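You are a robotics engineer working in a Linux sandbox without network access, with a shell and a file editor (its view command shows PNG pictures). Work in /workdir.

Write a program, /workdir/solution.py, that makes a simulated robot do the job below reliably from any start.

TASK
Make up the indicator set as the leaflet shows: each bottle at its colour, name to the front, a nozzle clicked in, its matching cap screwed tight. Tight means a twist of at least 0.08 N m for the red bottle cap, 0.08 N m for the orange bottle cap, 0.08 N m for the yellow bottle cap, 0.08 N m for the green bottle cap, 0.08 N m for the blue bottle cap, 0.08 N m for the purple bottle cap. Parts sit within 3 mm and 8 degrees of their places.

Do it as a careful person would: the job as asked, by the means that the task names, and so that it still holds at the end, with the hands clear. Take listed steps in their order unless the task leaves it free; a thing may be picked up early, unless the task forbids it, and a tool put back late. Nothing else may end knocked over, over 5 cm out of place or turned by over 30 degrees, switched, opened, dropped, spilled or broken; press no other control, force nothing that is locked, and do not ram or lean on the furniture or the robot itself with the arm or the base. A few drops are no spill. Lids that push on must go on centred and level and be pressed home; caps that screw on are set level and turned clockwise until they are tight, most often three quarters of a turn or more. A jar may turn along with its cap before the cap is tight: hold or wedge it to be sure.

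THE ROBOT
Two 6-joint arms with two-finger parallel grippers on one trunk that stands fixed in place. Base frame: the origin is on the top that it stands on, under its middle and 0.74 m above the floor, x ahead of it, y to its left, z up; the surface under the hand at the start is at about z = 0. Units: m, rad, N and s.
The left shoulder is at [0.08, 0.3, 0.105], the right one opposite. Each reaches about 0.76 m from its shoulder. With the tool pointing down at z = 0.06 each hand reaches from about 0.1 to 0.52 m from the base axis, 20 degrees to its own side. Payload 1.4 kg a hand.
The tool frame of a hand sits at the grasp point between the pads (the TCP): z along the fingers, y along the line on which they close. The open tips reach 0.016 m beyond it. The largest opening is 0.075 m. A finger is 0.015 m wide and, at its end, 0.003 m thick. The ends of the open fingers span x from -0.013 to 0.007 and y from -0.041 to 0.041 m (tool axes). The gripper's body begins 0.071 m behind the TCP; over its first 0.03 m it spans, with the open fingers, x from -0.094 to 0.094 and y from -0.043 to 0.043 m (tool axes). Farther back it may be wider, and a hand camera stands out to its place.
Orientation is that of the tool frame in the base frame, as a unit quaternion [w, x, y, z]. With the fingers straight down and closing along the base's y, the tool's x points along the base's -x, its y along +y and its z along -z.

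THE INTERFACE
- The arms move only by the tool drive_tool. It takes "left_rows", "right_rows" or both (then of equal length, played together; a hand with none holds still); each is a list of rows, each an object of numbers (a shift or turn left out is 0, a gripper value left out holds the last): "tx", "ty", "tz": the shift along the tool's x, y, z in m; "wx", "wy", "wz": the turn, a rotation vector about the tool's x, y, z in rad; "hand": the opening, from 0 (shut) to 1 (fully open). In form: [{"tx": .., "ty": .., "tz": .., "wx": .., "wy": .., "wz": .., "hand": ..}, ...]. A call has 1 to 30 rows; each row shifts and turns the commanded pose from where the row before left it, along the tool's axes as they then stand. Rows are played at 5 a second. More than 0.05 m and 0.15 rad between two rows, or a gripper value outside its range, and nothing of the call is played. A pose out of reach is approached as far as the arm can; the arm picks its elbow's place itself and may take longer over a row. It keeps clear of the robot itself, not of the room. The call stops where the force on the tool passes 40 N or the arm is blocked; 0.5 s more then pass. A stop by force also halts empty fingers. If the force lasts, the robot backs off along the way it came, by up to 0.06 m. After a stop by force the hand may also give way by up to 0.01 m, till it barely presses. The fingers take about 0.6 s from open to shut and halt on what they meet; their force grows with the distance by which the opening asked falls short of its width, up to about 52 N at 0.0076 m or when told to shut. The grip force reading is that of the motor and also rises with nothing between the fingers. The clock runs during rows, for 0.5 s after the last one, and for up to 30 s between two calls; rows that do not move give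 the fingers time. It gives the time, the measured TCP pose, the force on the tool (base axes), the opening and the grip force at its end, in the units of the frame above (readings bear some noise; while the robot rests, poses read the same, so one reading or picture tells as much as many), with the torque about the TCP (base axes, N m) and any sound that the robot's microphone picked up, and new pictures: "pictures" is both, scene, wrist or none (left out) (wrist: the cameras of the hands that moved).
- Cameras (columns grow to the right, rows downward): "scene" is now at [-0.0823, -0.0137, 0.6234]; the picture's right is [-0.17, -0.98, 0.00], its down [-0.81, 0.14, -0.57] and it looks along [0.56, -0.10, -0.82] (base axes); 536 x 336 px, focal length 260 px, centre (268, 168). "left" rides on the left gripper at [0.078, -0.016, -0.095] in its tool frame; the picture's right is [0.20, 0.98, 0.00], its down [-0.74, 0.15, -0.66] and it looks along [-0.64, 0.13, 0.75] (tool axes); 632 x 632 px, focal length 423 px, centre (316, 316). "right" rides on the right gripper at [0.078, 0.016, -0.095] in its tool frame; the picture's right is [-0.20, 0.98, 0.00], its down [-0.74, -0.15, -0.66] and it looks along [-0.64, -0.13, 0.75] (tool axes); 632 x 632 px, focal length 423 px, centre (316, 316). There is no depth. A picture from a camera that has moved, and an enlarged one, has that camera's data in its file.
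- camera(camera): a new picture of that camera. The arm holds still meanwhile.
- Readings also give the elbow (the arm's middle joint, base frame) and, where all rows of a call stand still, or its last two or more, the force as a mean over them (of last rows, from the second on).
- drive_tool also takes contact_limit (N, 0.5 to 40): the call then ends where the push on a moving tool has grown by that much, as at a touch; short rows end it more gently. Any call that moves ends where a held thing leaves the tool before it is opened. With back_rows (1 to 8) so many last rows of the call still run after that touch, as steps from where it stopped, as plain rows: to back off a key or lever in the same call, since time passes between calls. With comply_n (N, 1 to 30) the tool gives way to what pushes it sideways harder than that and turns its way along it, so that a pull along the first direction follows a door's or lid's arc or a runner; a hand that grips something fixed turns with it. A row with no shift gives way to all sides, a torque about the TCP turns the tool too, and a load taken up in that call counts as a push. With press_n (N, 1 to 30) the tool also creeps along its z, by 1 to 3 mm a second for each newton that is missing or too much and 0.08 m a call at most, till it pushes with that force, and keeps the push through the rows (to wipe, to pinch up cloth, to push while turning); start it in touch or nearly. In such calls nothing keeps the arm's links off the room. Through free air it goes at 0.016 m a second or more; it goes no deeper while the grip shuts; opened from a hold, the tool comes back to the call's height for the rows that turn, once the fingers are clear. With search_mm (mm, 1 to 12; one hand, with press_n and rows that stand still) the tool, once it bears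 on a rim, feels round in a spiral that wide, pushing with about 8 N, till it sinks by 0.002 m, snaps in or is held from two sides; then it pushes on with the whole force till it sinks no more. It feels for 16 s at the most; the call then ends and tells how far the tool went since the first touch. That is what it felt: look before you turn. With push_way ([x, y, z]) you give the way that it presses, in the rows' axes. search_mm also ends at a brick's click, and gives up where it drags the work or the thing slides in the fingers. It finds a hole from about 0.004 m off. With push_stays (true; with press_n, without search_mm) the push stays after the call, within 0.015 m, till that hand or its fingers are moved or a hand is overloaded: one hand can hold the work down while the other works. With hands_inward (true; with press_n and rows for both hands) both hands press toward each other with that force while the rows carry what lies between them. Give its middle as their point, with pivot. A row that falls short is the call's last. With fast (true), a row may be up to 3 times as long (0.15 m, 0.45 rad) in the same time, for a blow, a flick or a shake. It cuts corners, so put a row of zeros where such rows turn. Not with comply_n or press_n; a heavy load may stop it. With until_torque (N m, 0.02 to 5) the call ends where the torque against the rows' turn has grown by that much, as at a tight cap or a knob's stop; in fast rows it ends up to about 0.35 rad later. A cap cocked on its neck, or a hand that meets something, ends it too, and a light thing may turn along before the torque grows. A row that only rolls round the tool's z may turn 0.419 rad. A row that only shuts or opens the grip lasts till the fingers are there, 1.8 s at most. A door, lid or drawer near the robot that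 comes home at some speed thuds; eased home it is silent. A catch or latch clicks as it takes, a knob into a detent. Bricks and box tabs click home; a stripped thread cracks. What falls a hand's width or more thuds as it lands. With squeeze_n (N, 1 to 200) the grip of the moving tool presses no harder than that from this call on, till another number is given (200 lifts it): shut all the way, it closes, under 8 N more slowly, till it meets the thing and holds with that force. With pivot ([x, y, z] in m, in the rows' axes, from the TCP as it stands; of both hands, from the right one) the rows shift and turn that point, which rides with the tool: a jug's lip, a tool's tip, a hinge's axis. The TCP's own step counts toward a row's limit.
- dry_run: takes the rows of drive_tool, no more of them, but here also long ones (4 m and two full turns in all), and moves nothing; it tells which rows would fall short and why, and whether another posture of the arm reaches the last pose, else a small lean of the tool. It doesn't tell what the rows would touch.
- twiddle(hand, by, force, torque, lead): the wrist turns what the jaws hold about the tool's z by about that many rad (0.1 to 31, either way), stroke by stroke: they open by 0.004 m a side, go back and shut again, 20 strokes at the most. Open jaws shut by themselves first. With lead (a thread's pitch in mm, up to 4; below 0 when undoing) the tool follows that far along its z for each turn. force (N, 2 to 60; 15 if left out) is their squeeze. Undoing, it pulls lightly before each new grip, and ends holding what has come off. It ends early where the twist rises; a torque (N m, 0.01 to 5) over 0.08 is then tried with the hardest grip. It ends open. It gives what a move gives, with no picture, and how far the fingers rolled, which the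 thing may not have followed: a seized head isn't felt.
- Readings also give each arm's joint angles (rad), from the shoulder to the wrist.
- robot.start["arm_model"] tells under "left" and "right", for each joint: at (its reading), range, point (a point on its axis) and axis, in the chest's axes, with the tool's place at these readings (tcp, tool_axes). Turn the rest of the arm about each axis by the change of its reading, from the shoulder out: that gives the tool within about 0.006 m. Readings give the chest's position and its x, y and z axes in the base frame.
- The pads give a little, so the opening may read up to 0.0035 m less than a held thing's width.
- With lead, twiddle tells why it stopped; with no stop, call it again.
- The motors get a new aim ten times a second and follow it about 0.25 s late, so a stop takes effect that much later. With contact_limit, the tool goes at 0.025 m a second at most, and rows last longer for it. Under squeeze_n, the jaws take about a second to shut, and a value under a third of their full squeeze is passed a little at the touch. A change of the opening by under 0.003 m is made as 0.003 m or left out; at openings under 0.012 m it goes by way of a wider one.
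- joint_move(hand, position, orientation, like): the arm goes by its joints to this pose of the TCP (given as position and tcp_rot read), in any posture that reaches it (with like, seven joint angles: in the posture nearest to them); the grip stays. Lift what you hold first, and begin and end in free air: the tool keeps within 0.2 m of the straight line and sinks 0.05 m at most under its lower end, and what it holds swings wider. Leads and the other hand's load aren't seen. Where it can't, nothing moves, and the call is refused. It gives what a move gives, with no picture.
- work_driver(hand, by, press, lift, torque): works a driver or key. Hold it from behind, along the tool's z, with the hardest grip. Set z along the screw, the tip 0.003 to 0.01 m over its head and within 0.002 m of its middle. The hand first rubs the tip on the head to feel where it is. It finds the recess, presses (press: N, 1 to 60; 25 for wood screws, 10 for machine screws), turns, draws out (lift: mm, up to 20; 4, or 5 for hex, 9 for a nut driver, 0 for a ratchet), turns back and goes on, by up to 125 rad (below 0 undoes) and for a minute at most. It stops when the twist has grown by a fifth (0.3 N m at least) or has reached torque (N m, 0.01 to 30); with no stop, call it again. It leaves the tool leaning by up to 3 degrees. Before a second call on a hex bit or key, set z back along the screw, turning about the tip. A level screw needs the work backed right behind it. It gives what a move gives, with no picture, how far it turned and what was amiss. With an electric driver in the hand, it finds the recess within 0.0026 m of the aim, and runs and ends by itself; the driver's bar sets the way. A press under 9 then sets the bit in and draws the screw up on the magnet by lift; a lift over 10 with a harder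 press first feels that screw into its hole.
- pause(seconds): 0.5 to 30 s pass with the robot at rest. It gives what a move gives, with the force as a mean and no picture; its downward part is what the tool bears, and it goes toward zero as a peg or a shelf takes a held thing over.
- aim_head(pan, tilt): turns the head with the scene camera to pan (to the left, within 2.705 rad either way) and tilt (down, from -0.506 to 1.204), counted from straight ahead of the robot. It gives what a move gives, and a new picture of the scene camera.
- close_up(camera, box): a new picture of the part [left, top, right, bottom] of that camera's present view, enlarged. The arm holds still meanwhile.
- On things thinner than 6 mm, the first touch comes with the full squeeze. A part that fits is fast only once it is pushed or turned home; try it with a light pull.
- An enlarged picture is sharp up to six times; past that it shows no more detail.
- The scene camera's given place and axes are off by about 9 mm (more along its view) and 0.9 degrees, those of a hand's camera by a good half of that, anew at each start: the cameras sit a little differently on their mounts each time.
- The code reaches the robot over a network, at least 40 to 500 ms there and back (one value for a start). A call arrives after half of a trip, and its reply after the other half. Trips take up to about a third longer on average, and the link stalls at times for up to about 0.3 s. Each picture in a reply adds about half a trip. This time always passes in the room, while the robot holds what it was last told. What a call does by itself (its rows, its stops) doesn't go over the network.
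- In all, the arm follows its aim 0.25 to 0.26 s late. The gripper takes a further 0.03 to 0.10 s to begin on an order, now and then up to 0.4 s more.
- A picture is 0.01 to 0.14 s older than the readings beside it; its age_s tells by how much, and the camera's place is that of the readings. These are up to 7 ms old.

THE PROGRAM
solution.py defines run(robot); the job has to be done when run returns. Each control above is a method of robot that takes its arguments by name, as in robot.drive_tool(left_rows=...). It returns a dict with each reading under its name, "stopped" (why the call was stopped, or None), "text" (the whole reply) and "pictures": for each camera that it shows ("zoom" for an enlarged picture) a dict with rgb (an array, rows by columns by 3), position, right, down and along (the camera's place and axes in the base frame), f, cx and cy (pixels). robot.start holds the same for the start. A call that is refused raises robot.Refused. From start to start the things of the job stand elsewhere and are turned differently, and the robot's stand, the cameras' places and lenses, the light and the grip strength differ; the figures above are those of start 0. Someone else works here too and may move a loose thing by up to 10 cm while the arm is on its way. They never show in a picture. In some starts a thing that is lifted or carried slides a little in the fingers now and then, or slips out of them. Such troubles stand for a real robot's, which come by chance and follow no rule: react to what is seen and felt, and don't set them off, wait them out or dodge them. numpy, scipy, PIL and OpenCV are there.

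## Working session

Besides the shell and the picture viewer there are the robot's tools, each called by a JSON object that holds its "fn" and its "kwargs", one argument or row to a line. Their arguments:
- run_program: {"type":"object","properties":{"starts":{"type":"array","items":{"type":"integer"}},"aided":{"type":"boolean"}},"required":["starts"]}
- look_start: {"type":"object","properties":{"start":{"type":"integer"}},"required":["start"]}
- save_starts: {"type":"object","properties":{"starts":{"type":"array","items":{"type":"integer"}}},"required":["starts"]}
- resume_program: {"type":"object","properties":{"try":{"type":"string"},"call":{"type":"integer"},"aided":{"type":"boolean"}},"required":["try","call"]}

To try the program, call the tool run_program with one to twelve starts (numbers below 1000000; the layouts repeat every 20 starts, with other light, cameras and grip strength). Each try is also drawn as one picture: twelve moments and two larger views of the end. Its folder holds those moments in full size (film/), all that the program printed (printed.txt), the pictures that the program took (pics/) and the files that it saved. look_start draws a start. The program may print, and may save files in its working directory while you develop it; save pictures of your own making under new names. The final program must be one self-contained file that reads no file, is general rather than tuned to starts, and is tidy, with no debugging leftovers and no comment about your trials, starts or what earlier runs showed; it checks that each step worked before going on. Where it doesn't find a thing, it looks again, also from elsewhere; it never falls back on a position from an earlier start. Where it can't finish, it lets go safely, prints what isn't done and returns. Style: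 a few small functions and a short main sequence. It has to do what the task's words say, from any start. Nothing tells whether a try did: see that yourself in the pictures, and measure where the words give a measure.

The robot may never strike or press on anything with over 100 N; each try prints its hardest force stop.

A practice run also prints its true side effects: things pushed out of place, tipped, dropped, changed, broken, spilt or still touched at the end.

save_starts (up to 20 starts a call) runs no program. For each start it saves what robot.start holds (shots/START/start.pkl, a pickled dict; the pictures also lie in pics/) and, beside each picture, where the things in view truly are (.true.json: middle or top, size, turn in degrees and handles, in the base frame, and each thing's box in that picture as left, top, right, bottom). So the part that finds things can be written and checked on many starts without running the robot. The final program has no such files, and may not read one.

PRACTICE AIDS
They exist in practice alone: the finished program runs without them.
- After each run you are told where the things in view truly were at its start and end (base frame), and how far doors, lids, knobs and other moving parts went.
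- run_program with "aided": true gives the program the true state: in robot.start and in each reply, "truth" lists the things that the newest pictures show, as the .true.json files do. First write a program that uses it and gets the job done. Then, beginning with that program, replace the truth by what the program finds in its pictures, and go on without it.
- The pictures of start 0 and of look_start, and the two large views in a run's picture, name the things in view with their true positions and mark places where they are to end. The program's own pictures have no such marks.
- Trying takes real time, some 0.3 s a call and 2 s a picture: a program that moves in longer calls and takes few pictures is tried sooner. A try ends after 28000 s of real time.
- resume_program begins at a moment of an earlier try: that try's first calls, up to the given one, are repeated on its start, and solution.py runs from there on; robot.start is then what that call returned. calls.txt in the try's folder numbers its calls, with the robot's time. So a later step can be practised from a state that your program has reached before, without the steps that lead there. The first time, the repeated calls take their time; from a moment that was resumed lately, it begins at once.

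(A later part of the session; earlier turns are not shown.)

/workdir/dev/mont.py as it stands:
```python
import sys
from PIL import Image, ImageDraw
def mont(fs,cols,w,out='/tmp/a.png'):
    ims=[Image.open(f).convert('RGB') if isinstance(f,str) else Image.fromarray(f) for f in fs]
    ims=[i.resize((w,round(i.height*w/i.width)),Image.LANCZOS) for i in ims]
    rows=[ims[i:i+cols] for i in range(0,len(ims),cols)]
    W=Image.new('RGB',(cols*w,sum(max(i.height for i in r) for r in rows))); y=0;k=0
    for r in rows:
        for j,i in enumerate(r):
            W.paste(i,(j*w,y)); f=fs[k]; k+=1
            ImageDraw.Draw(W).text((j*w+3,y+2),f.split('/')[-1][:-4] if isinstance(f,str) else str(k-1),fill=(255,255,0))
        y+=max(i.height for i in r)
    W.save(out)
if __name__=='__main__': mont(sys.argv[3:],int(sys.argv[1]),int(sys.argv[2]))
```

View /workdir/runs/045_start125/film.png

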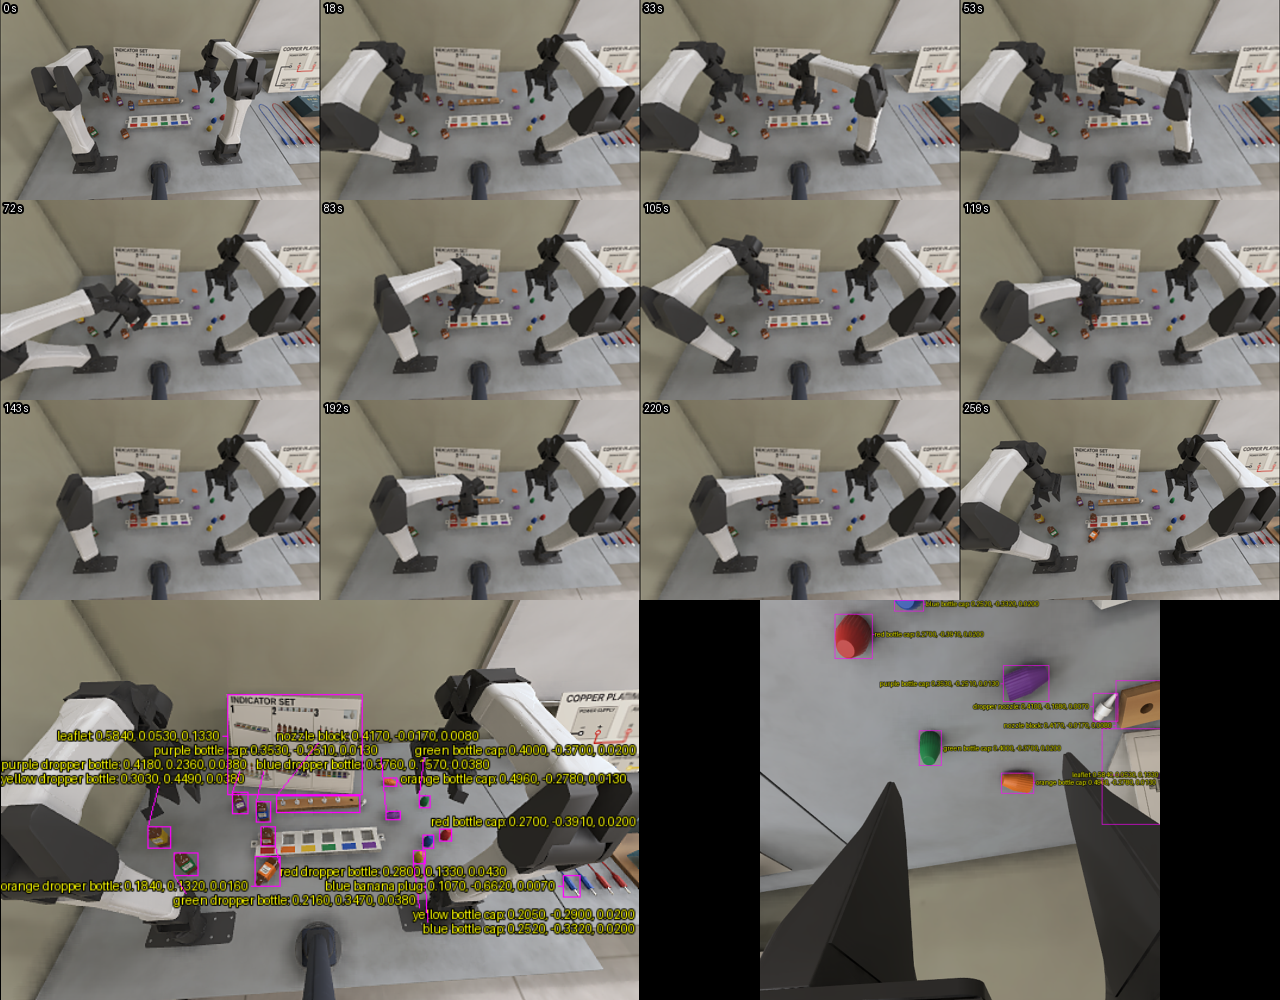

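```bash
cd /workdir && ls runs/045_start125/pics | tr '\n' ' ' && cat dev/sheet.py && python3 dev/sheet.py 045_start125 60 80
```

```text
000_left.json 000_left.png 000_right.json 000_right.png 000_scene.json 000_scene.png 003_left.json 003_left.png 007_right.json 007_right.png 008_zoom.json 008_zoom.png 009_zoom.json 009_zoom.png 011_zoom.json 011_zoom.png 012_zoom.json 012_zoom.png 014_zoom.json 014_zoom.png 015_zoom.json 015_zoom.png 018_right.json 018_right.png 021_right.json 021_right.png 023_right.json 023_right.png 026_right.json 026_right.png 028_right.json 028_right.png 031_right.json 031_right.png 034_right.json 034_right.png 038_left.json 038_left.png 040_left.json 040_left.png 043_left.json 043_left.png 046_left.json 046_left.png 048_left.json 048_left.png 051_left.json 051_left.png 054_left.json 054_left.png 056_zoom.json 056_zoom.png 059_left.json 059_left.png 069_left.json 069_left.png 080_left.json 080_left.png 082_left.json 082_left.png 091_left.json 091_left.png 101_left.json 101_left.png 112_left.json 112_left.png 124_left.json 124_left.png 129_left.json 129_left.png import sys,glob
from PIL import Image, ImageDraw
run,a,b=sys.argv[1],int(sys.argv[2]),int(sys.argv[3])
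S=int(sys.argv[4]) if len(sys.argv)>4 else 316
num=lambda f:int(f.split('/')[-1].split('_')[0])
fs=[f for f in sorted(glob.glob(f'runs/{run}/pics/*.png'),key=num) if a<=num(f)<=b]
n=1896//S
W=Image.new('RGB',(S*n,S*((len(fs)+n-1)//n)))
for k,f in enumerate(fs):
    im=Image.open(f).convert('RGB'); im.thumbnail((S,S)); ImageDraw.Draw(im).text((5,5),f.split('/')[-1],fill='yellow')
    W.paste(im,(S*(k%n),S*(k//n)))
W.save('/tmp/a.png'); print(len(fs))
2
```

```bash
cd /workdir && python3 dev/sheet.py 045_start125 69 130 632
```

```text
8
```

View /tmp/a.png

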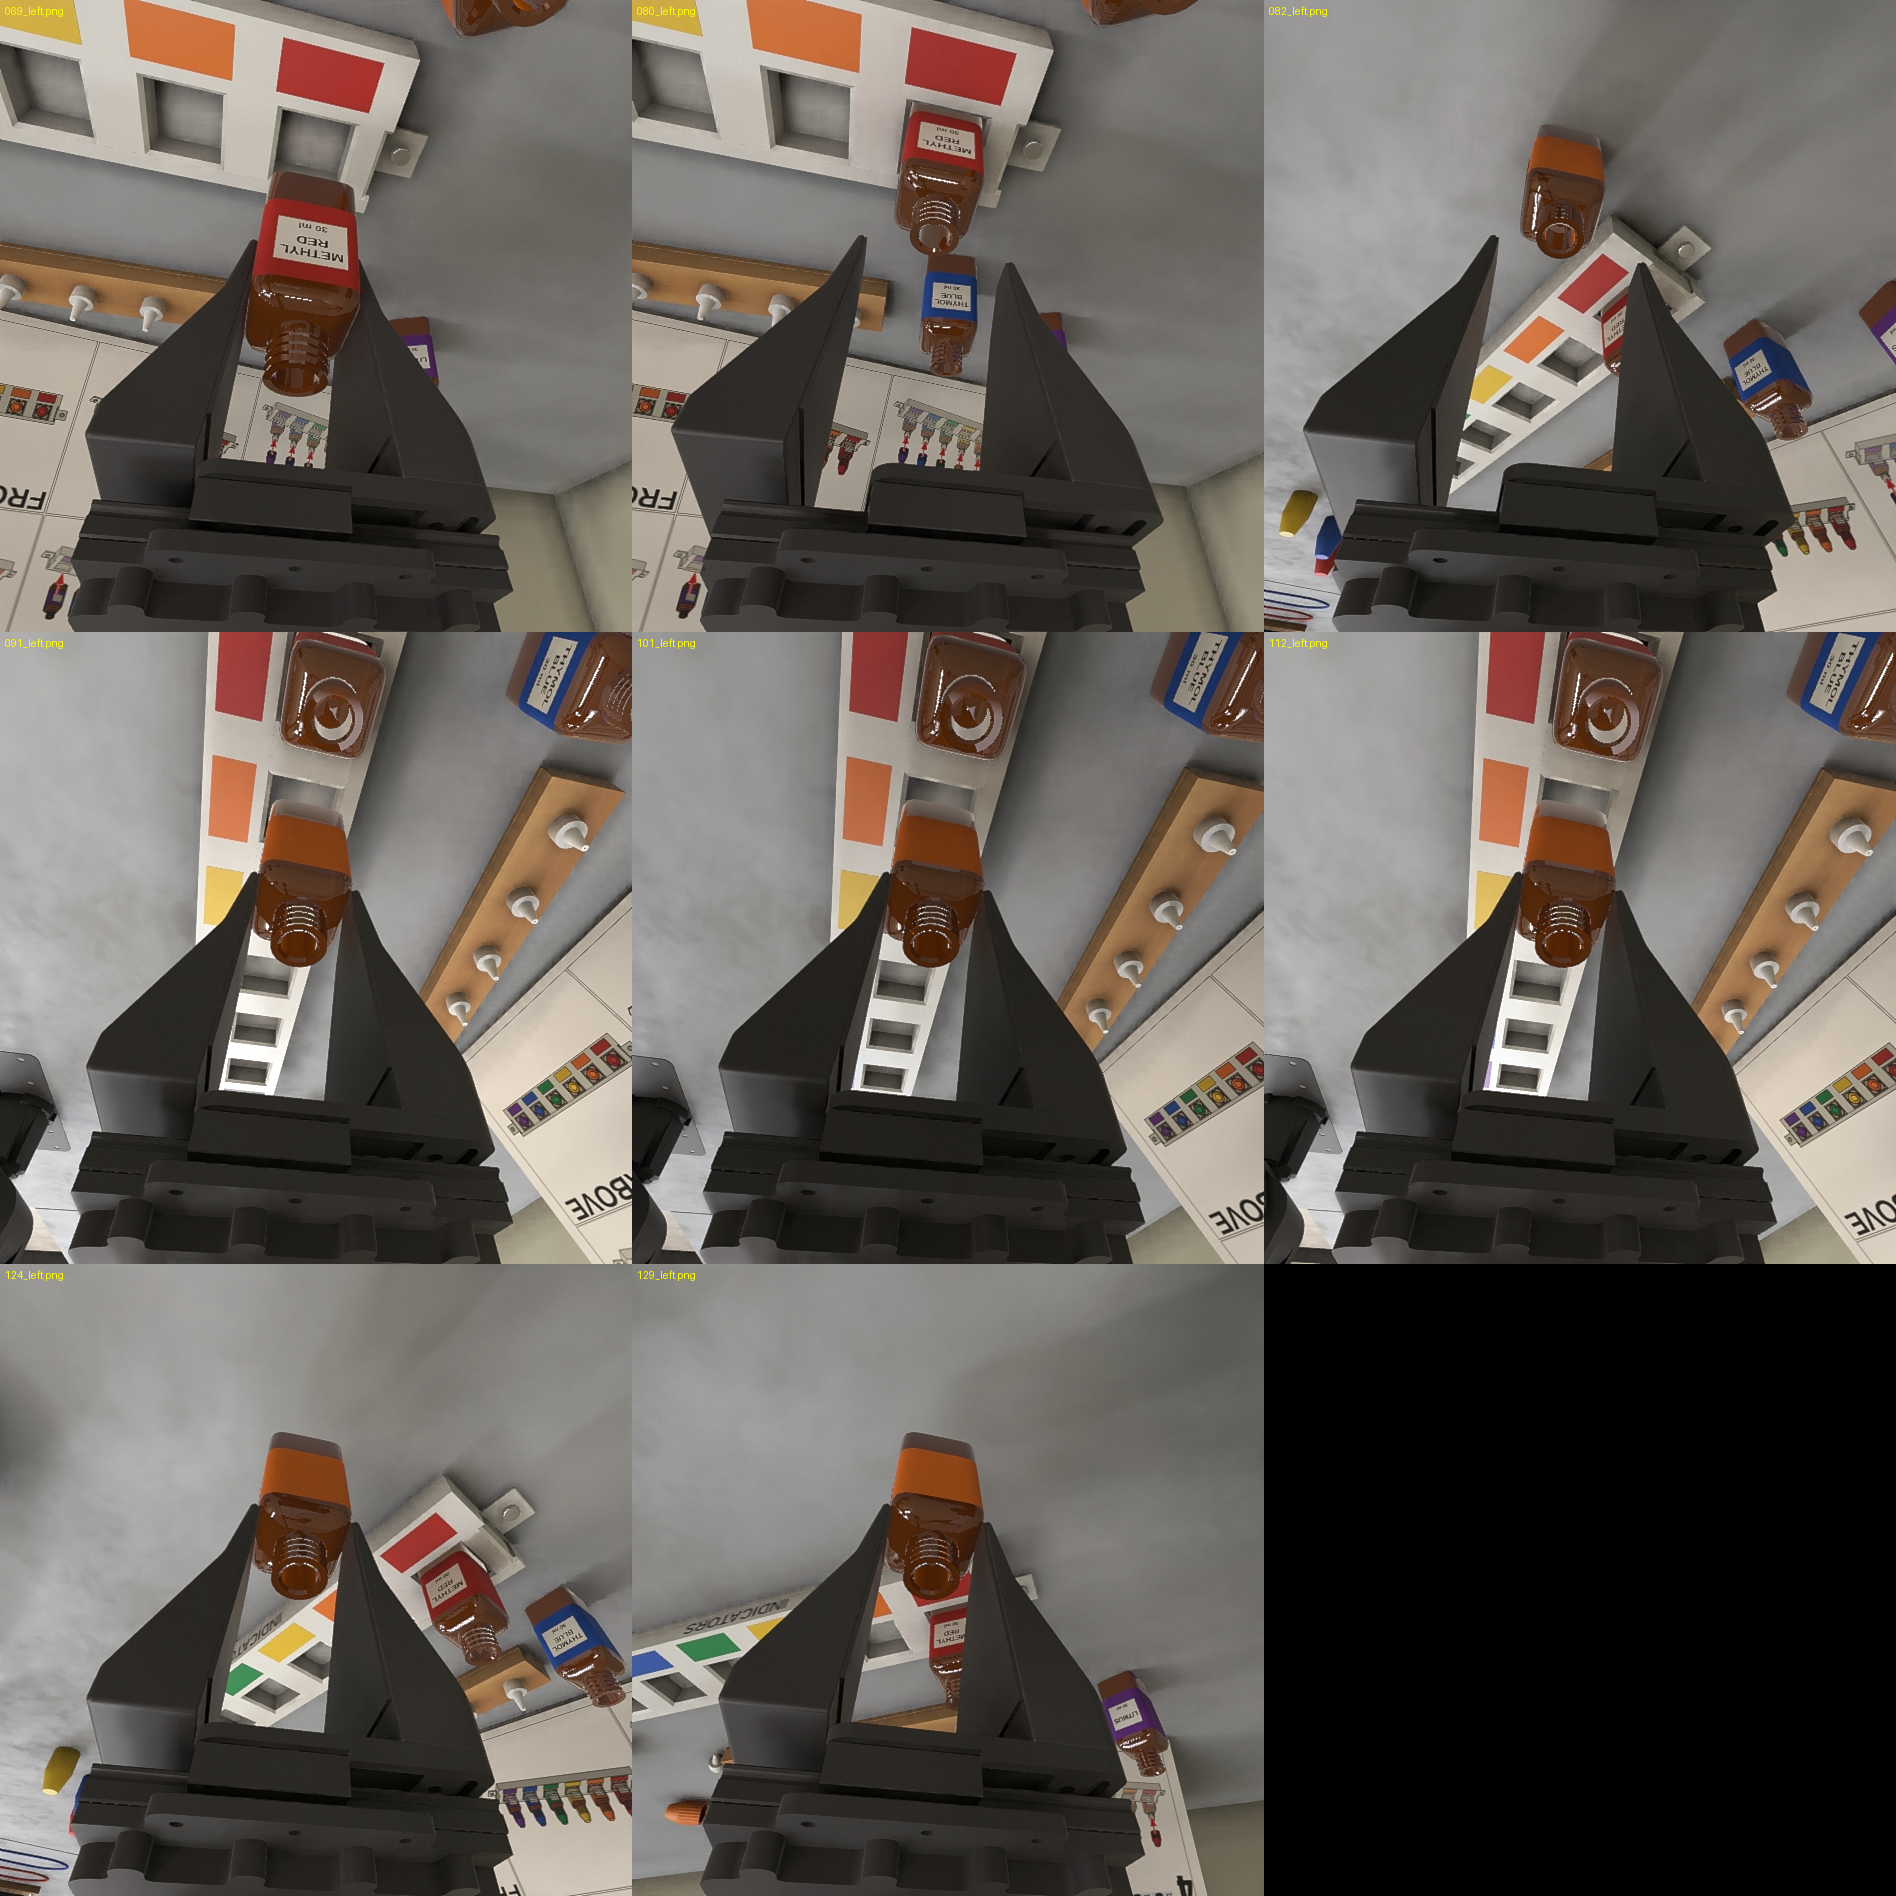

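```bash
cd /workdir && cat src/c_vision.py src/b_shapes.py
```

```text
# ---------------------------------------------------------------- fitting outlines to pictures

def picture_pose(picture):
    T = shift(*picture["position"])
    T[:3, :3] = Rotation.from_matrix(np.array([picture[k] for k in ("right", "down", "along")]).T).as_matrix()
    return T


class View:
    """A picture with the pose of its camera, and a mask of what is open to view in it."""

    def __init__(self, picture, pose):
        self.rgb = np.asarray(picture["rgb"], np.float32)
        self.pose, self.f = pose, picture["f"]
        self.centre = np.array([picture["cx"], picture["cy"]]) - 0.5
        self.open = np.ones(self.rgb.shape[:2], np.float32)
        self.features = {}

    def project(self, points):
        p = (points - at(self.pose)) @ self.pose[:3, :3]
        return p[..., :2] / np.maximum(p[..., 2:], 1e-3) * self.f + self.centre

    def on_level(self, uv, z):
        """Where the rays through the pixels uv meet the height z."""
        ray = np.append((uv - self.centre) / self.f, np.ones(np.shape(uv)[:-1] + (1,)), -1) @ self.pose[:3, :3].T
        return at(self.pose) + ray * (z - self.pose[2, 3]) / np.minimum(ray[..., 2:], -1e-3)

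    def pixels_per_m(self, T):
        return self.f / max((at(T) - at(self.pose)) @ self.pose[:3, 2], 0.02)

    def without(self, bodies, margin=2):
        """This view with convex bodies, each given by its corners, masked out."""
        view = copy.copy(self)
        view.open = self.open.copy()
        for corners in bodies:
            ahead = corners[(corners - at(self.pose)) @ self.pose[:3, 2] > 0.02]
            if len(ahead):
                hull = cv2.convexHull(self.project(ahead).astype(np.int32))
                cv2.fillConvexPoly(view.open, hull, 0)
                cv2.polylines(view.open, [hull], True, 0, 2 * margin)
        return view

    def feature(self, name):
        """An image that is higher by about 1 on a piece with this feature than beside it."""
        if name not in self.features:
            self.features[name] = self.make_feature(name).astype(np.float32)
        return self.features[name]

    def make_feature(self, name):
        if "|" in name:
            return np.maximum(*map(self.feature, name.split("|")))
        smooth = cv2.GaussianBlur(self.rgb, (0, 0), 0.8)
        if name == "hsv":
            return cv2.cvtColor(smooth, cv2.COLOR_RGB2HSV)
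        if name in ("dark", "shaded"):
            return -np.log(smooth.min(2) + 8) / (0.4 if name == "dark" else 0.2)
        hue, saturation, value = np.moveaxis(self.feature("hsv"), -1, 0)
        if name == "light":
            return np.log(np.maximum(smooth.min(2), 40)) / 0.2
        if name == "paper":
            return cv2.morphologyEx(self.feature("light"), cv2.MORPH_CLOSE, np.ones((9, 9)))
        middle, spread = HUES[name.split()[-1]]
        match = np.exp(-(((hue - middle + 180) % 360 - 180) / spread) ** 4) * ramp(value * saturation, 8, 18)
        if name == "vivid orange":  # of the hue of the glass, which is duller
            return match * np.minimum(value * saturation / 40, 3)
        return match * (ramp(saturation, 0.15, 0.35) if name == "amber" else ramp(saturation, 0.25, 0.45))


def sample(image, uv):
    """Bilinear samples of an image at pixels uv (..., 2); zero outside it."""
    flat = np.clip(uv, -99, 9999).reshape(-1, 2).astype(np.float32)
    maps = np.pad(flat, ((0, -len(flat) % 256 + 256), (0, 0))).reshape(-1, 256, 2)
    values = cv2.remap(image, maps, None, cv2.INTER_LINEAR)
    return values.reshape((-1,) + image.shape[2:])[:len(flat)].reshape(uv.shape[:-1] + image.shape[2:])


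@dataclass
class Outline:
    points: np.ndarray  # in the thing's frame
    normals: np.ndarray  # outward, in the picture
    features: np.ndarray
    weights: np.ndarray


def outline(pieces, T, view, count=40):
    """Points along the visible outlines of a thing's pieces at the pose T."""
    eye = at(inv(T) @ view.pose)
    hulls = []
    for piece in pieces:
        if piece.normal is None or unit(eye - piece.corners.mean(0)) @ piece.normal > 0.1:
            uv = view.project(apply(T, piece.corners))
            order = cv2.convexHull(uv.astype(np.float32), returnPoints=False)[:, 0]
            order = np.append(order, order[0])
            step = np.diff(uv[order], axis=0)
            hulls.append((piece, order, uv[order], step, unit(step[:, ::-1] * [1, -1])))
    parts = [(np.zeros((0, 3)), np.zeros((0, 2)), np.zeros(0, object), np.zeros(0))]
    for piece, order, uv, step, normals in hulls:
        length = np.append(0, np.cumsum(np.linalg.norm(step, axis=1)))
        n = int(count * np.clip(np.ptp(piece.corners, axis=0).max() / 0.035, 0.6, 4))
        place = np.interp((np.arange(n) + 0.5) / n * length[-1], length, np.arange(len(length)))
        i = np.minimum(place.astype(int), len(step) - 1)
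        points = piece.corners[order[i]] + np.diff(piece.corners[order], axis=0)[i] * (place - i)[:, None]
        normal, keep = normals[i], np.ones(n, bool)
        features, weights = np.full(n, piece.rim or piece.feature, object), np.full(n, piece.weight)
        beyond = view.project(apply(T, points)) + normal * [[[1]], [[4]]]
        for other, _, other_uv, _, other_normals in hulls:
            if other is piece or other.normal is not None:
                continue
            inside, well_inside = ((beyond[:, :, None] - other_uv[:-1]) * other_normals).sum(3).max(2) < 0
            mine, its = piece.corners[:, 2].mean(), other.corners[:, 2].mean()
            if other.feature == piece.feature or (its - mine) * (eye[2] - (its + mine) / 2) > 0:
                keep &= ~inside
                continue
            keep &= well_inside | ~inside
            plainer = max(piece, other, key=lambda p: p.weight)
            features[inside], weights[inside] = plainer.feature, plainer.weight
            normal[inside] = normals[i][inside] * (1 if plainer is piece else -1)
        parts.append((points[keep], normal[keep], features[keep], weights[keep]))
    return Outline(*map(np.concatenate, zip(*parts)))


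def contrasts(view, line, uv, band):
    """How much more of each outline point's feature lies inside the pixels uv (points, n, 2) than outside,
    and whether both sides are open to view. A shaded thing may be lighter or darker than what is behind it."""
    sides = uv + band * np.array([-1, 1])[:, None, None, None] * line.normals[:, None]
    contrast = np.zeros(uv.shape[:-1], np.float32)
    for name in set(line.features):
        inner, outer = sample(view.feature(name), sides[:, line.features == name])
        contrast[line.features == name] = abs(inner - outer) if name == "shaded" else inner - outer
    return np.clip(contrast, -0.3, 1), (sample(view.open, sides) > 0.99).all(0)


def support(view, line, T, shifts, band):
    """How well the picture shows the outline at T moved by each of the shifts: up to 1."""
    contrast, shown = contrasts(view, line, view.project(apply(T, line.points)[:, None] + shifts), band)
    weight = line.weights[:, None] * shown
    return (contrast * weight).sum(0) / np.maximum(weight.sum(0), 0.6 * line.weights.sum() + 1e-6)


def find_edges(view, line, T, reach):
    """The edge within reach pixels of each outline point: its pixel, and whether it is found or hidden."""
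    uv = view.project(apply(T, line.points))
    steps = np.arange(-reach - 2, reach + 2.1, 0.5)
    track = uv[:, None] + line.normals[:, None] * steps[:, None]
    along = line.normals[:, None, ::-1] * [1, -1]
    colours = sum(sample(view.rgb, track + k * along) for k in (-1, 0, 1)) / 3
    slope = np.linalg.norm(np.gradient(cv2.GaussianBlur(colours, (5, 1), 0), axis=1), axis=2)
    contrast, shown = contrasts(view, line, track, 2)
    contrast = contrast.clip(0) * shown * (abs(steps) <= reach)
    peak = (slope >= np.roll(slope, 1, 1)) & (slope >= np.roll(slope, -1, 1))
    best = (np.sqrt(slope) * peak * contrast / (1 + (steps / reach) ** 2)).argmax(1).clip(1, len(steps) - 2)
    rows = np.arange(len(uv))
    a, b, c = (slope[rows, best + k] for k in (-1, 0, 1))
    offset = steps[best] + 0.5 * np.clip((c - a) / (2 * (2 * b - a - c) + 1e-6), -1, 1)
    hidden = ~shown[:, len(steps) // 2]
    return uv + line.normals * offset[:, None], (contrast[rows, best] > 0.25) & ~hidden, hidden


@dataclass
class Fit:
    pose: np.ndarray
    score: float  # the share of the visible outline that lies on an edge
    shown: float  # the share of the outline that is visible
    information: np.ndarray = None


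def fit(pieces, T, views, freedom, reach=4 * MM, tracer=outline):
    """Refine the pose T on the views' edges. The columns of freedom are its likely twists."""
    x = np.zeros(freedom.shape[1])
    for narrowing in (1, 0.7, 0.45, 0.3, 0.15, 0.1):
        pose, found = T @ twist(freedom @ x), []
        for view in views:
            line = tracer(pieces, pose, view)
            pixels = float(np.clip(np.ceil(reach * narrowing * view.pixels_per_m(pose)), 2, 40))
            if len(line.points):
                found.append((view, line, *find_edges(view, line, pose, pixels), pixels))
        if not found:
            return Fit(T, 0, 0)
        weights = np.concatenate([line.weights * ok for _, line, _, ok, _, _ in found])
        scale = np.concatenate([np.full(len(ok), max(pixels / 4, 0.6)) for _, _, _, ok, _, pixels in found])

        def misses(x):
            moved = T @ twist(freedom @ x)
            return np.concatenate([((view.project(apply(moved, line.points)) - edges) * line.normals).sum(1)
                                   for view, line, edges, *_ in found])

        for _ in range(3):
            miss = misses(x)
            J = np.array([misses(x + 1e-3 * e) - miss for e in np.eye(len(x))]).T / 1e-3
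            w = weights / (1 + (miss / scale) ** 2) ** 2 / (3 * scale) ** 2
            information = J.T @ (J * w[:, None])
            x = x - np.linalg.solve(information + np.eye(len(x)), J.T @ (miss * w) + x)
    everything = np.concatenate([line.weights for _, line, *_ in found])
    visible = everything[~np.concatenate([hidden for *_, hidden, _ in found])].sum()
    score = weights[abs(misses(x)) < max(1.5, 0.6 * MM * views[0].pixels_per_m(pose))].sum() / max(visible, 1)
    return Fit(T @ twist(freedom @ x), score, visible / everything.sum(), information)


def spread(shifts, turns):
    """A freedom with these deviations along (mm) and about (degrees) a thing's own axes."""
    return np.diag(np.r_[np.broadcast_to(shifts, 3) * MM, np.broadcast_to(turns, 3) * DEG])


def spread_in(frame, T, shifts, turns):
    """A freedom for the pose T with deviations along and about the axes of another frame, about its origin."""
    F = inv(T) @ frame
    R = F[:3, :3]
    return np.block([[R, np.cross(at(F), R.T).T], [np.zeros((3, 3)), R]]) @ spread(shifts, turns)


def search(pieces, poses, view, radius, step):
    """The best supported of the poses, each slid over the table within the radius, and its support."""
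    grid = np.arange(-radius, radius + 1e-6, step)
    shifts = np.array([(x, y, 0) for x in grid for y in grid])
    best = (-1, poses[0])
    for T in poses:
        line = outline(pieces, T, view, 20)
        if len(line.points):
            scores = support(view, line, T, shifts, max(1.5, 0.8 * step * view.pixels_per_m(T)))
            if scores.max() > best[0]:
                best = (scores.max(), shift(*shifts[scores.argmax()]) @ T)
    return best[::-1]


def finger_outline(opening, T, view):
    """The long edges that the fingers show to their own hand's camera."""
    points, normals = [], []
    for s, (i, n) in itertools.product((1, -1), [(0, 24), (1, 8), (3, 3), (4, 14), (5, 14)]):
        ends = (FINGER_EDGE[i:i + 2] + Y * opening / 2) * [1, s, 1]
        points.append(np.linspace(*ends, n + 4)[2:-2])
        a, b = view.project(apply(T, ends))
        normals.append(np.tile(unit(b - a)[::-1] * [s, -s], (n, 1)))
    points = np.vstack(points)
    return Outline(points, np.vstack(normals), np.full(len(points), "dark"), np.ones(len(points)))


def nominal_mount(side):
    """The pose of a hand's camera in its tool frame, as built."""
    s = SIDE[side]
    right, along = unit(np.array([0.2027 * s, 0.9792, 0])), unit(np.array([-0.643, 0.1331 * s, 0.7542]))
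    T = shift(0.078, -0.016 * s, -0.0955)
    T[:3, :3] = np.array([right, np.cross(along, right), along]).T
    return T


def fit_mount(side, pictures, opening):
    """Where a hand's camera really sits, from the fingers in its pictures."""
    views = [View(picture, nominal_mount(side)) for picture in pictures]
    line, middle = finger_outline(opening, np.eye(4), views[0]), np.zeros(3)
    for step in (3 * MM, 1.5 * MM, 0.7 * MM):
        shifts = middle + np.array(list(itertools.product(range(-7, 8), repeat=3))) * step
        middle = shifts[sum(support(v, line, np.eye(4), shifts, step * 3000) for v in views).argmax()]
    T = shift(*middle)
    found = fit(opening, T, views, spread_in(nominal_mount(side), T, 5, 0.4), 3 * MM, finger_outline)
    return Fit(inv(found.pose) @ nominal_mount(side), found.score, found.shown)


# ---------------------------------------------------------------- the things' shapes

COLOURS = ["red", "orange", "yellow", "green", "blue", "purple"]
HUES = {"red": (1, 9), "orange": (21, 8), "yellow": (46, 10), "green": (142, 28), "blue": (221, 16),
        "purple": (277, 22), "amber": (13, 20), "wood": (30, 8)}  # hue and its spread, degrees
RACK_TOP, SOCKET_FLOOR, SOCKET_PITCH = 0.022, 0.005, 0.058
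BLOCK_TOP, HOLE_PITCH = 0.016, 0.045
BOTTLE_TOP, STEM = 0.076, 0.008
WIDTH = {"bottle": 0.032, "nozzle": 0.015, "cap": 0.025}
HEIGHT = {"bottle": BOTTLE_TOP, "nozzle": 0.031, "cap": 0.040}
SEAT = {"bottle": 0, "nozzle": BOTTLE_TOP - STEM, "cap": 0.064}  # a part's height in the set, over the socket's floor
RESTING = {"bottle": 0, "nozzle": 0.005, "cap": 0.007}  # how much higher it sits while it is loose
LEAFLET_LEAN = turn(1, 27 * DEG)


@dataclass
class Piece:
    """A convex piece of a thing, told from its surroundings by one feature of the picture."""
    corners: np.ndarray
    feature: str
    normal: np.ndarray = None  # a flat piece shows only from this side
    weight: float = 1.0
    rim: str = None  # the feature to go by where the piece's edge is that of the whole thing


def rings(*profile):
    a = np.linspace(0, 2 * np.pi, 40, endpoint=False)
    return np.vstack([np.c_[r * np.cos(a), r * np.sin(a), 0 * a + z] for r, z in profile]) * MM


def squares(*profile):
    """Squares with rounded corners, from (half width, corner radius, height) in mm."""
    a = np.repeat(np.arange(4), 5) * np.pi / 2
    b = a + np.tile(np.linspace(0, np.pi / 2, 5), 4)
    corner = np.sqrt(2) * np.c_[np.cos(a + np.pi / 4), np.sin(a + np.pi / 4)]
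    return np.vstack([np.c_[corner * (h - r) + r * np.c_[np.cos(b), np.sin(b)], 0 * a + z]
                      for h, r, z in profile]) * MM


def box(xs, ys, zs):
    return np.array(list(itertools.product(xs, ys, zs))) * MM


def shape(kind, colour=None):
    if kind == "bottle":
        rim = colour + "|amber"
        return [Piece(squares((15.5, 5, 0), (15.5, 5, 17.3)), "amber", None, 0.4, rim),
                Piece(squares((16, 5, 17.3), (16, 5, 52)), "vivid " + colour, None, 1, rim),
                Piece(squares((15.8, 5, 52), (15.6, 5, 54.7), (8, 8, 63)), "amber", None, 0.4, rim),
                Piece(rings((8.8, 63), (8.8, 76)), "amber", None, 0.9, rim)]
    if kind == "cap":
        return [Piece(rings((12.6, 0), (12.6, 21.7), (7.1, 40)), "vivid " + colour)]
    if kind == "nozzle":
        return [Piece(rings(*profile), colour or "light")
                for profile in ([(5.4, 0), (5.7, 8)], [(7.6, 8), (7.6, 16.5)], [(4.6, 16.5), (1.5, 31)])]
    if kind == "block":
        return [Piece(box([-20, 20], [-135, 135], [0, 16]), "wood")]
    if kind == "leaflet":
        return [Piece(box([0], [-210, 210], [0, 297]), "paper", -X)]
    top = [RACK_TOP / MM]
    tags = [Piece(box([-44, -24], (2.5 - i) * SOCKET_PITCH / MM + np.array([-20, 20]), top), c, Z)
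            for i, c in enumerate(COLOURS)]
    return tags + [Piece(box([-48, 26], [-178, 178], top), "light", Z, 0.5)]


FINGER_EDGE = np.array([[-39.8, 0, -30], [-17.2, 0, 2.8], [-5.4, 0, 16], [5.2, 0, 16], [6.2, 2.4, 15.9],
                        [7.4, 6.6, -12.8], [8.5, 16.7, -40]]) * MM


def finger_pieces(opening):
    """Both fingers in the tool frame, each as its tip and its root."""
    tip = np.vstack([FINGER_EDGE[1:6], np.array([[-27.9, 0, -12.8], [7.4, 0, -12.8]]) * MM])
    root = np.vstack([tip[-3:], np.array([[-63.9, 0, -65], [9.5, 26, -65], [9.5, 0, -65]]) * MM])
    return [Piece((part + Y * opening / 2) * [1, s, 1], "dark") for s in (1, -1) for part in (tip, root)]
```

```bash
cd /workdir && cat /tmp/f20.py; cat dev/lib.py; cat dev/build.sh; cat dev/hooks.py
```

```text
import sys; sys.path.insert(0,'/workdir/dev')
from lib import *
V=load_views('031_start80/'); ims=[]
for n in (195,201,592,780):
    v=V[n]; b=bench_at(v); part=b.things[v.rec['load']]; tool=v.rec['tool']; pieces=part.pieces(); pads = tool @ shift(*PAD[part.kind])
    ims.append(show_fit(v,pieces,part.pose,380,1.7,str(n)))
    poses = [(slide,swing,shift(z=-slide * MM) @ pads @ turn(1, swing * DEG) @ inv(pads) @ part.pose) for slide in np.arange(-9,25,3) for swing in np.arange(-24, 25, 6)]
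    T,s=search(pieces,[p[2] for p in poses],v,0,0.002)
    f=fit(pieces, T, [v], spread_in(pads, T, [1.5, 0.5, 2.5], [1, 4, 1]), 3 * MM)
    print(n,[p[:2] for p in poses if np.allclose(p[2],T)],s,f.score,f.shown); ims.append(show_fit(v,pieces,f.pose,380,1.7,'new'))
mont(ims,4,380)
import glob,pickle,json,sys,time
for _f in sorted(glob.glob('/workdir/src/[a-y]_*.py')): exec(compile(open(_f).read(),_f,'exec'))
from PIL import Image
sys.path.insert(0,'/workdir/dev')
from mont import mont
np.set_printoptions(precision=4,suppress=True,linewidth=200)
def draw(view,items,crop=None,size=300,tracer=None):
    """items: list of (pieces,T)"""
    pts=[view.project(apply(T,(tracer or outline)(p,T,view).points)) for p,T in items]
    im=(255*(view.rgb/255.)**0.7).astype('u1'); im[(view.open<0.5)&(np.indices(view.open.shape).sum(0)%6==0)]=[0,120,255]
    if crop:
        a=np.vstack(pts[:1]); c=(a.min(0)+a.max(0))/2; h=np.ptp(a,axis=0).max()*0.5*crop; k=size/(2*h)
        im=cv2.warpAffine(im,np.array([[k,0,size/2-k*c[0]],[0,k,size/2-k*c[1]]]),(size,size),flags=cv2.INTER_CUBIC); pts=[(p-c)*k+size/2 for p in pts]
    for p in pts:
        for u in np.clip(p,-999,9999): cv2.circle(im,tuple((u*16).astype(int)),14,(0,255,255),-1,cv2.LINE_AA,4)
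    return im
def truth(s):
    th={}
    for f in glob.glob(f'/workdir/shots/{s}/pics/*.true.json'):
        for t in json.load(open(f))['things']: th[(t['name'],tuple(t['centre']))]=t
    return list(th.values())
def load_views(run):
    d=glob.glob(f'/workdir/runs/{run}*')[0] if run[-1]!='/' else '/workdir/runs/'+run[:-1]; out={}; fs=pic_files(d)
    for r in pickle.load(open(d+'/views.pkl','rb')):
        f=fs.get((r['n'],r['cam']),'')
        if not os.path.exists(f): continue
        v=View(dict(rgb=np.array(Image.open(f).convert('RGB')),f=r['f'],cx=r['centre'][0]+.5,cy=r['centre'][1]+.5),r['pose'])
        v.open=np.unpackbits(r['open'])[:v.open.size].reshape(r['shape']).astype('f4'); v.rec=r; out[r['n']]=v
    return out
def bench_at(v):
    b=Bench.__new__(Bench); ts=[Thing(**{k:copy.copy(x) for k,x in t.items() if k in Thing.__dataclass_fields__}) for t in v.rec['things']]
    b.rack,b.leaflet,b.block=ts[:3]; b.parts=ts[3:]; b.bottles,b.caps,b.nozzles=ts[3:9],ts[9:15],ts[15:]; b.arms=[]; b.things=ts; b.block_shift=np.zeros(3)
    return b
import os
def pic_files(d):
    st,rs=pickle.load(open(d+'/replies.pkl','rb')); fs=sorted(glob.glob(d+'/pics/*.png'),key=lambda f:int(f.split('/')[-1].split('_')[0])); out={}
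    for n,_,_,r in [(0,0,0,st)]+rs:
        for c in r['pictures']:
            f=next((f for f in fs if f.endswith(f'_{c}.png') and (n==0)==('/000_' in f)),None)
            if f: fs.remove(f); out[n,c]=f
    return out
def show_fit(view,pieces,T,size=260,crop=1.35,text=''):
    line=outline(pieces,T,view); uv=view.project(apply(T,line.points)); e,ok,hid=find_edges(view,line,T,2.0)
    miss=abs(((uv-e)*line.normals).sum(1))
    c=(uv.min(0)+uv.max(0))/2; h=np.ptp(uv,axis=0).max()*0.5*crop; k=size/(2*h)
    im=(255*(view.rgb/255.)**0.8).astype('u1'); im=cv2.warpAffine(im,np.array([[k,0,size/2-k*c[0]],[0,k,size/2-k*c[1]]]),(size,size),flags=cv2.INTER_CUBIC)
    for u,o,hd,m in zip((uv-c)*k+size/2,ok,hid,miss): cv2.circle(im,tuple((u*16).astype(int)),20,(0,100,255) if hd else (0,255,0) if o and m<1.5 else (255,0,255),-1,cv2.LINE_AA,4)
    cv2.putText(im,text,(2,size-5),0,0.45,(0,0,0),3); cv2.putText(im,text,(2,size-5),0,0.45,(255,255,255),1)
    return im
def layout_run(n): return glob.glob(f'/workdir/runs/01[567]_start{n}')[0]
def layout(n):
    th = {(t['name'], tuple(t['centre'])): t for t in truth(n)}
    st, rs = pickle.load(open(layout_run(n) + '/replies.pkl', 'rb'))
    for r in [st] + [r[3] for r in rs]:
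        for t in r.get('truth', []):
            if not any(k[0] == t['name'] and np.linalg.norm(np.subtract(k[1], t['centre'])) < 0.01 for k in th): th[t['name'], tuple(t['centre'])] = t
    return list(th.values())
#!/bin/sh
# build.sh [experiment file]
cd /workdir; cat src/*.py dev/hooks.py $1 > solution.py; python3 -m py_compile solution.py && wc -l solution.py


# ================= development hooks (not in the final program)
import pickle as _pk, time as _tm, traceback as _tb, functools as _ft, re as _re, os as _os
np.set_printoptions(precision=4, suppress=True, linewidth=200)
_S = dict(n=0, clock=0, replies=[], f=None, t0=_tm.time(), depth=0, bench=None)
def L(*a):
    if _S['f'] is None: _S['f'] = open(_os.environ.get('LOGTO', 'log.txt'), 'w')
    print(f"[{_S['n']:4d} {_S['clock']:6.1f} {_tm.time()-_S['t0']:5.0f}]", ' ' * _S['depth'], *a, file=_S['f'], flush=True)
def P(T):
    if T is None: return None
    return f"({T[0,3]*1e3:.1f},{T[1,3]*1e3:.1f},{T[2,3]*1e3:.1f} h{heading(T[:3,0 if lean(T)<0.8 or lean(T)>1.9 else 2])/DEG:.0f} l{lean(T)/DEG:.1f})"
def D(A, B):
    "B relative to A, world axes"
    return f"[{' '.join(f'{v:.1f}' for v in (at(B)-at(A))*1e3)} | {' '.join(f'{v:.1f}' for v in untwist(B@inv(A))[3:]/DEG)}]"
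_call = Bench.call
def _logged_call(self, control, **a):
    _S['bench'] = self; _S['n'] += 1
    r = _call(self, control, **a)
    _S['clock'] = r.get('clock', _S['clock'])
    _S['replies'].append((_S['n'], control, {k: v for k, v in a.items() if 'rows' not in k}, {**r, 'pictures': {c: {k: v for k, v in p.items() if k != 'rgb'} for c, p in r.get('pictures', {}).items()}}))
    side = next((s for s in SIDE if s + '_rows' in a or a.get('hand') == s), None)
    opts = {k: v for k, v in a.items() if 'rows' not in k and k != 'push_way'}
    if side and (opts.keys() - {'pictures'} or r['stopped'] or 'sound' in r['text']):
        arm = self.arms[side == 'right']
        L('call', control, side, opts, 'tool', P(arm.tool), 'w%.1f' % (arm.opening * 1e3), 'F', r[side + '_ft_force'], 'g', r[side + '_grip_force'], 'stop:', (r['stopped'] or '')[:75],
          {k: v for k, v in r.items() if not k.startswith(('left', 'right', 'chest', 'head', 'stopped')) and k not in ('text', 'pictures', 'truth', 'clock', 'stopped')})
    return r
Bench.call = _logged_call
def _wrap(owner, name, before=None, after=None, nest=False):
    g = globals(); f = getattr(owner, name) if owner else g.get(name)
    if f is None: return
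    @_ft.wraps(f)
    def w(*a, **k):
        b = before(*a, **k) if before else None
        _S['depth'] += nest
        try: r = f(*a, **k)
        except Failure as e:
            if nest: L('FAIL', name, e)
            raise
        finally: _S['depth'] -= nest
        if after: after(r, b, *a, **k)
        return r
    if owner: setattr(owner, name, w)
    else: g[name] = w
_wrap(Arm, 'calibrate', lambda s, T, c: s.tool, lambda r, b, s, T, c: L('calib', s.side, len(s.sightings), 'jump', D(b, T), 'resid', D(inv(s.correction) @ T, T), 'sd', (np.sqrt(np.diag(c)) / [MM, MM, MM, DEG, DEG, DEG]).round(2)))
_wrap(Arm, 'settle', lambda s, T, t: (_S['n'], s.tool), lambda r, b, s, T, t: L('settle', _S['n'] - b[0], D(T, b[1]), '->', D(T, s.tool)))
_wrap(Arm, 'travel', lambda s, q, o=None: (_S['n'], _tm.process_time()), lambda r, b, s, q, o=None: L('travel', s.side, _S['n'] - b[0], (q / DEG).round(), D(forward(s.side, q), s.reading), 'cpu %.1f' % (_tm.process_time() - b[1])))
_wrap(Bench, 'observe', lambda s, v: ({t: t.pose for t in s.loose()}, _tm.process_time()), lambda r, b, s, v: L('observe', 'cpu %.1f' % (_tm.process_time() - b[1]), '; '.join(f"{t} {'NEW ' + P(t.pose) if b[0][t] is None else '%.1f' % (apart(b[0][t], t.pose) * 1e3)}" for t in r), 'LOST', [str(t) for t in b[0] if t.pose is None and b[0][t] is not None]))
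_wrap(None, 'plan_carry', lambda *a, **k: _tm.process_time(), lambda r, b, bench, part, goal, detours=True: detours and L('plan', part, P(part.pose), part.faces.round(1), r.arm.side, 'cost %.2f' % r.cost, P(r.tool), 'spot', P(r.spot), 'cpu %.1f' % (_tm.process_time() - b)))
_wrap(None, 'measure_hold', lambda arm, v: arm.load.pose, lambda r, b, arm, v: L('hold', (untwist(inv(arm.tool) @ arm.load.pose @ inv(b) @ arm.tool) / [MM, MM, MM, DEG, DEG, DEG]).round(1), 'foot', D(b, arm.load.pose), 'score %.2f shown %.2f' % (_S['fit'].score, _S['fit'].shown)))
_wrap(None, 'fit_mount', None, lambda r, b, side, *a: L('mount', side, D(nominal_mount(side), r.pose), round(r.score, 2)))
for _n in ('get_ready', 'rack_bottle', 'fit_nozzle', 'screw_cap', 'pick', 'put_down', 'survey', 'bring', 'release', 'lower', 'read_name', 'draw_clear', 'recover', 'check_bottles', 'press_home', 'feel_in', 'take_hold', 'set_in'):
    _wrap(None, _n, (lambda n: lambda *a, **k: L(n, *[str(x) for x in a if isinstance(x, (int, Thing))]) if n not in ('survey', 'read_name') else None)(_n), None, True)
_wrap(None, 'stroke', None, lambda r, b, arm, tools: L('stroke', len(tools), r, D(tools[r[0]], arm.tool)))
_fit = fit
def fit(*a, **k):
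    _S['fit'] = r = _fit(*a, **k); return r
_wrap(None, 'rise_of', None, lambda r, b, bench, part, v: L('rise', part, r and round(r * 1e3, 1), D(part.pose, _S['fit'].pose), 'score %.2f shown %.2f' % (_S['fit'].score, _S['fit'].shown)))
_S['views'] = []
def _keep(view, bench, arm):
    things = [bench.rack, bench.leaflet, bench.block] + bench.parts
    _S['views'].append(dict(n=_S['n'], cam=arm.side if arm else 'zoom' if _S['n'] else 'scene', pose=view.pose, f=view.f, centre=view.centre, open=np.packbits(view.open > 0.5), shape=view.open.shape,
                            tool=arm and arm.tool, opening=arm and arm.opening, load=arm and arm.load and things.index(arm.load), things=[dict(t.__dict__) for t in things]))
_wrap(Arm, 'look', None, lambda v, b, s, *a, **k: _keep(v, s.bench, s))
_wrap(Bench, 'head_view', None, lambda v, b, s, p: _keep(v, s, None))
def snapshot(bench, name):
    if _os.environ.get('LOGTO'): return
    things = [bench.rack, bench.leaflet, bench.block] + bench.bottles + bench.caps + bench.nozzles
    _pk.dump(dict(things=[t.__dict__ for t in things], head=bench.head_correction, scene=bench.overview, n=_S['n'],
                  arms=[{**{k: v for k, v in a.__dict__.items() if k != 'bench'}, 'load': a.load and things.index(a.load)} for a in bench.arms]), open(f'snap_{name}.pkl', 'wb'))
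    L('SNAP', name)
def restore(robot, path):
    s = _pk.load(open(path, 'rb')); robot.start.setdefault('pictures', {})['scene'] = s['scene']; bench = Bench(robot)
    things = [bench.rack, bench.leaflet, bench.block] + bench.parts
    for t, d in zip(things, s['things']): t.__dict__.update(d)
    for a, d in zip(bench.arms, s['arms']):
        a.__dict__.update(d); a.load = a.load and things[a.load]; a.take_readings(robot.start)
    bench.head_correction = s['head']; _S['n'] = s['n']
    return bench
for _n in ('get_ready', 'rack_bottle', 'fit_nozzle', 'screw_cap'):
    _wrap(None, _n, None, (lambda n: lambda r, b, bench, *a: snapshot(bench, f"{n}{''.join(str(x) for x in a if isinstance(x, int))}"))(_n))
_run = run
def run(robot):
    _S['start'] = {**robot.start, 'pictures': {c: {k: v for k, v in p.items() if k != 'rgb'} for c, p in robot.start.get('pictures', {}).items()}}
    try: globals().get('experiment', _run)(robot)
    except Exception: L(_tb.format_exc()); print(_tb.format_exc()[-200:])
    finally:
        _pk.dump((_S['start'], _S['replies']), open('replies.pkl', 'wb')); _pk.dump(_S['views'], open('views.pkl', 'wb')); L('END')
        print('calls', _S['n'], 'clock', _S['clock'], 'real', round(_tm.time() - _S['t0']), 'cpu', round(_tm.process_time()))
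def restore_view(robot, run, n):
    import glob
    d = '/workdir/runs/' + run
    snaps = [(_pk.load(open(f, 'rb'))['n'], f) for f in glob.glob(d + '/snap_*.pkl')]
    bench = restore(robot, max(s for s in snaps if s[0] <= n)[1])
    rec = next(r for r in _pk.load(open(d + '/views.pkl', 'rb')) if r['n'] == n)
    for t, dd in zip([bench.rack, bench.leaflet, bench.block] + bench.parts, rec['things']): t.__dict__.update(dd)
    arm = bench.arms[rec['cam'] == 'right']; arm.correction = np.eye(4); arm.correction = rec['tool'] @ inv(arm.tool)
    if rec['load']: arm.load = bench.things[rec['load']]; arm.hold = inv(arm.tool) @ arm.load.pose; arm.shut = True
    _S['n'] = n
    return bench, arm
_wrap(None, 'way_for_block', None, lambda r, b, bench, part, riders: r is not None and L('block way', part, P(r), P(bench.block.pose)))
```

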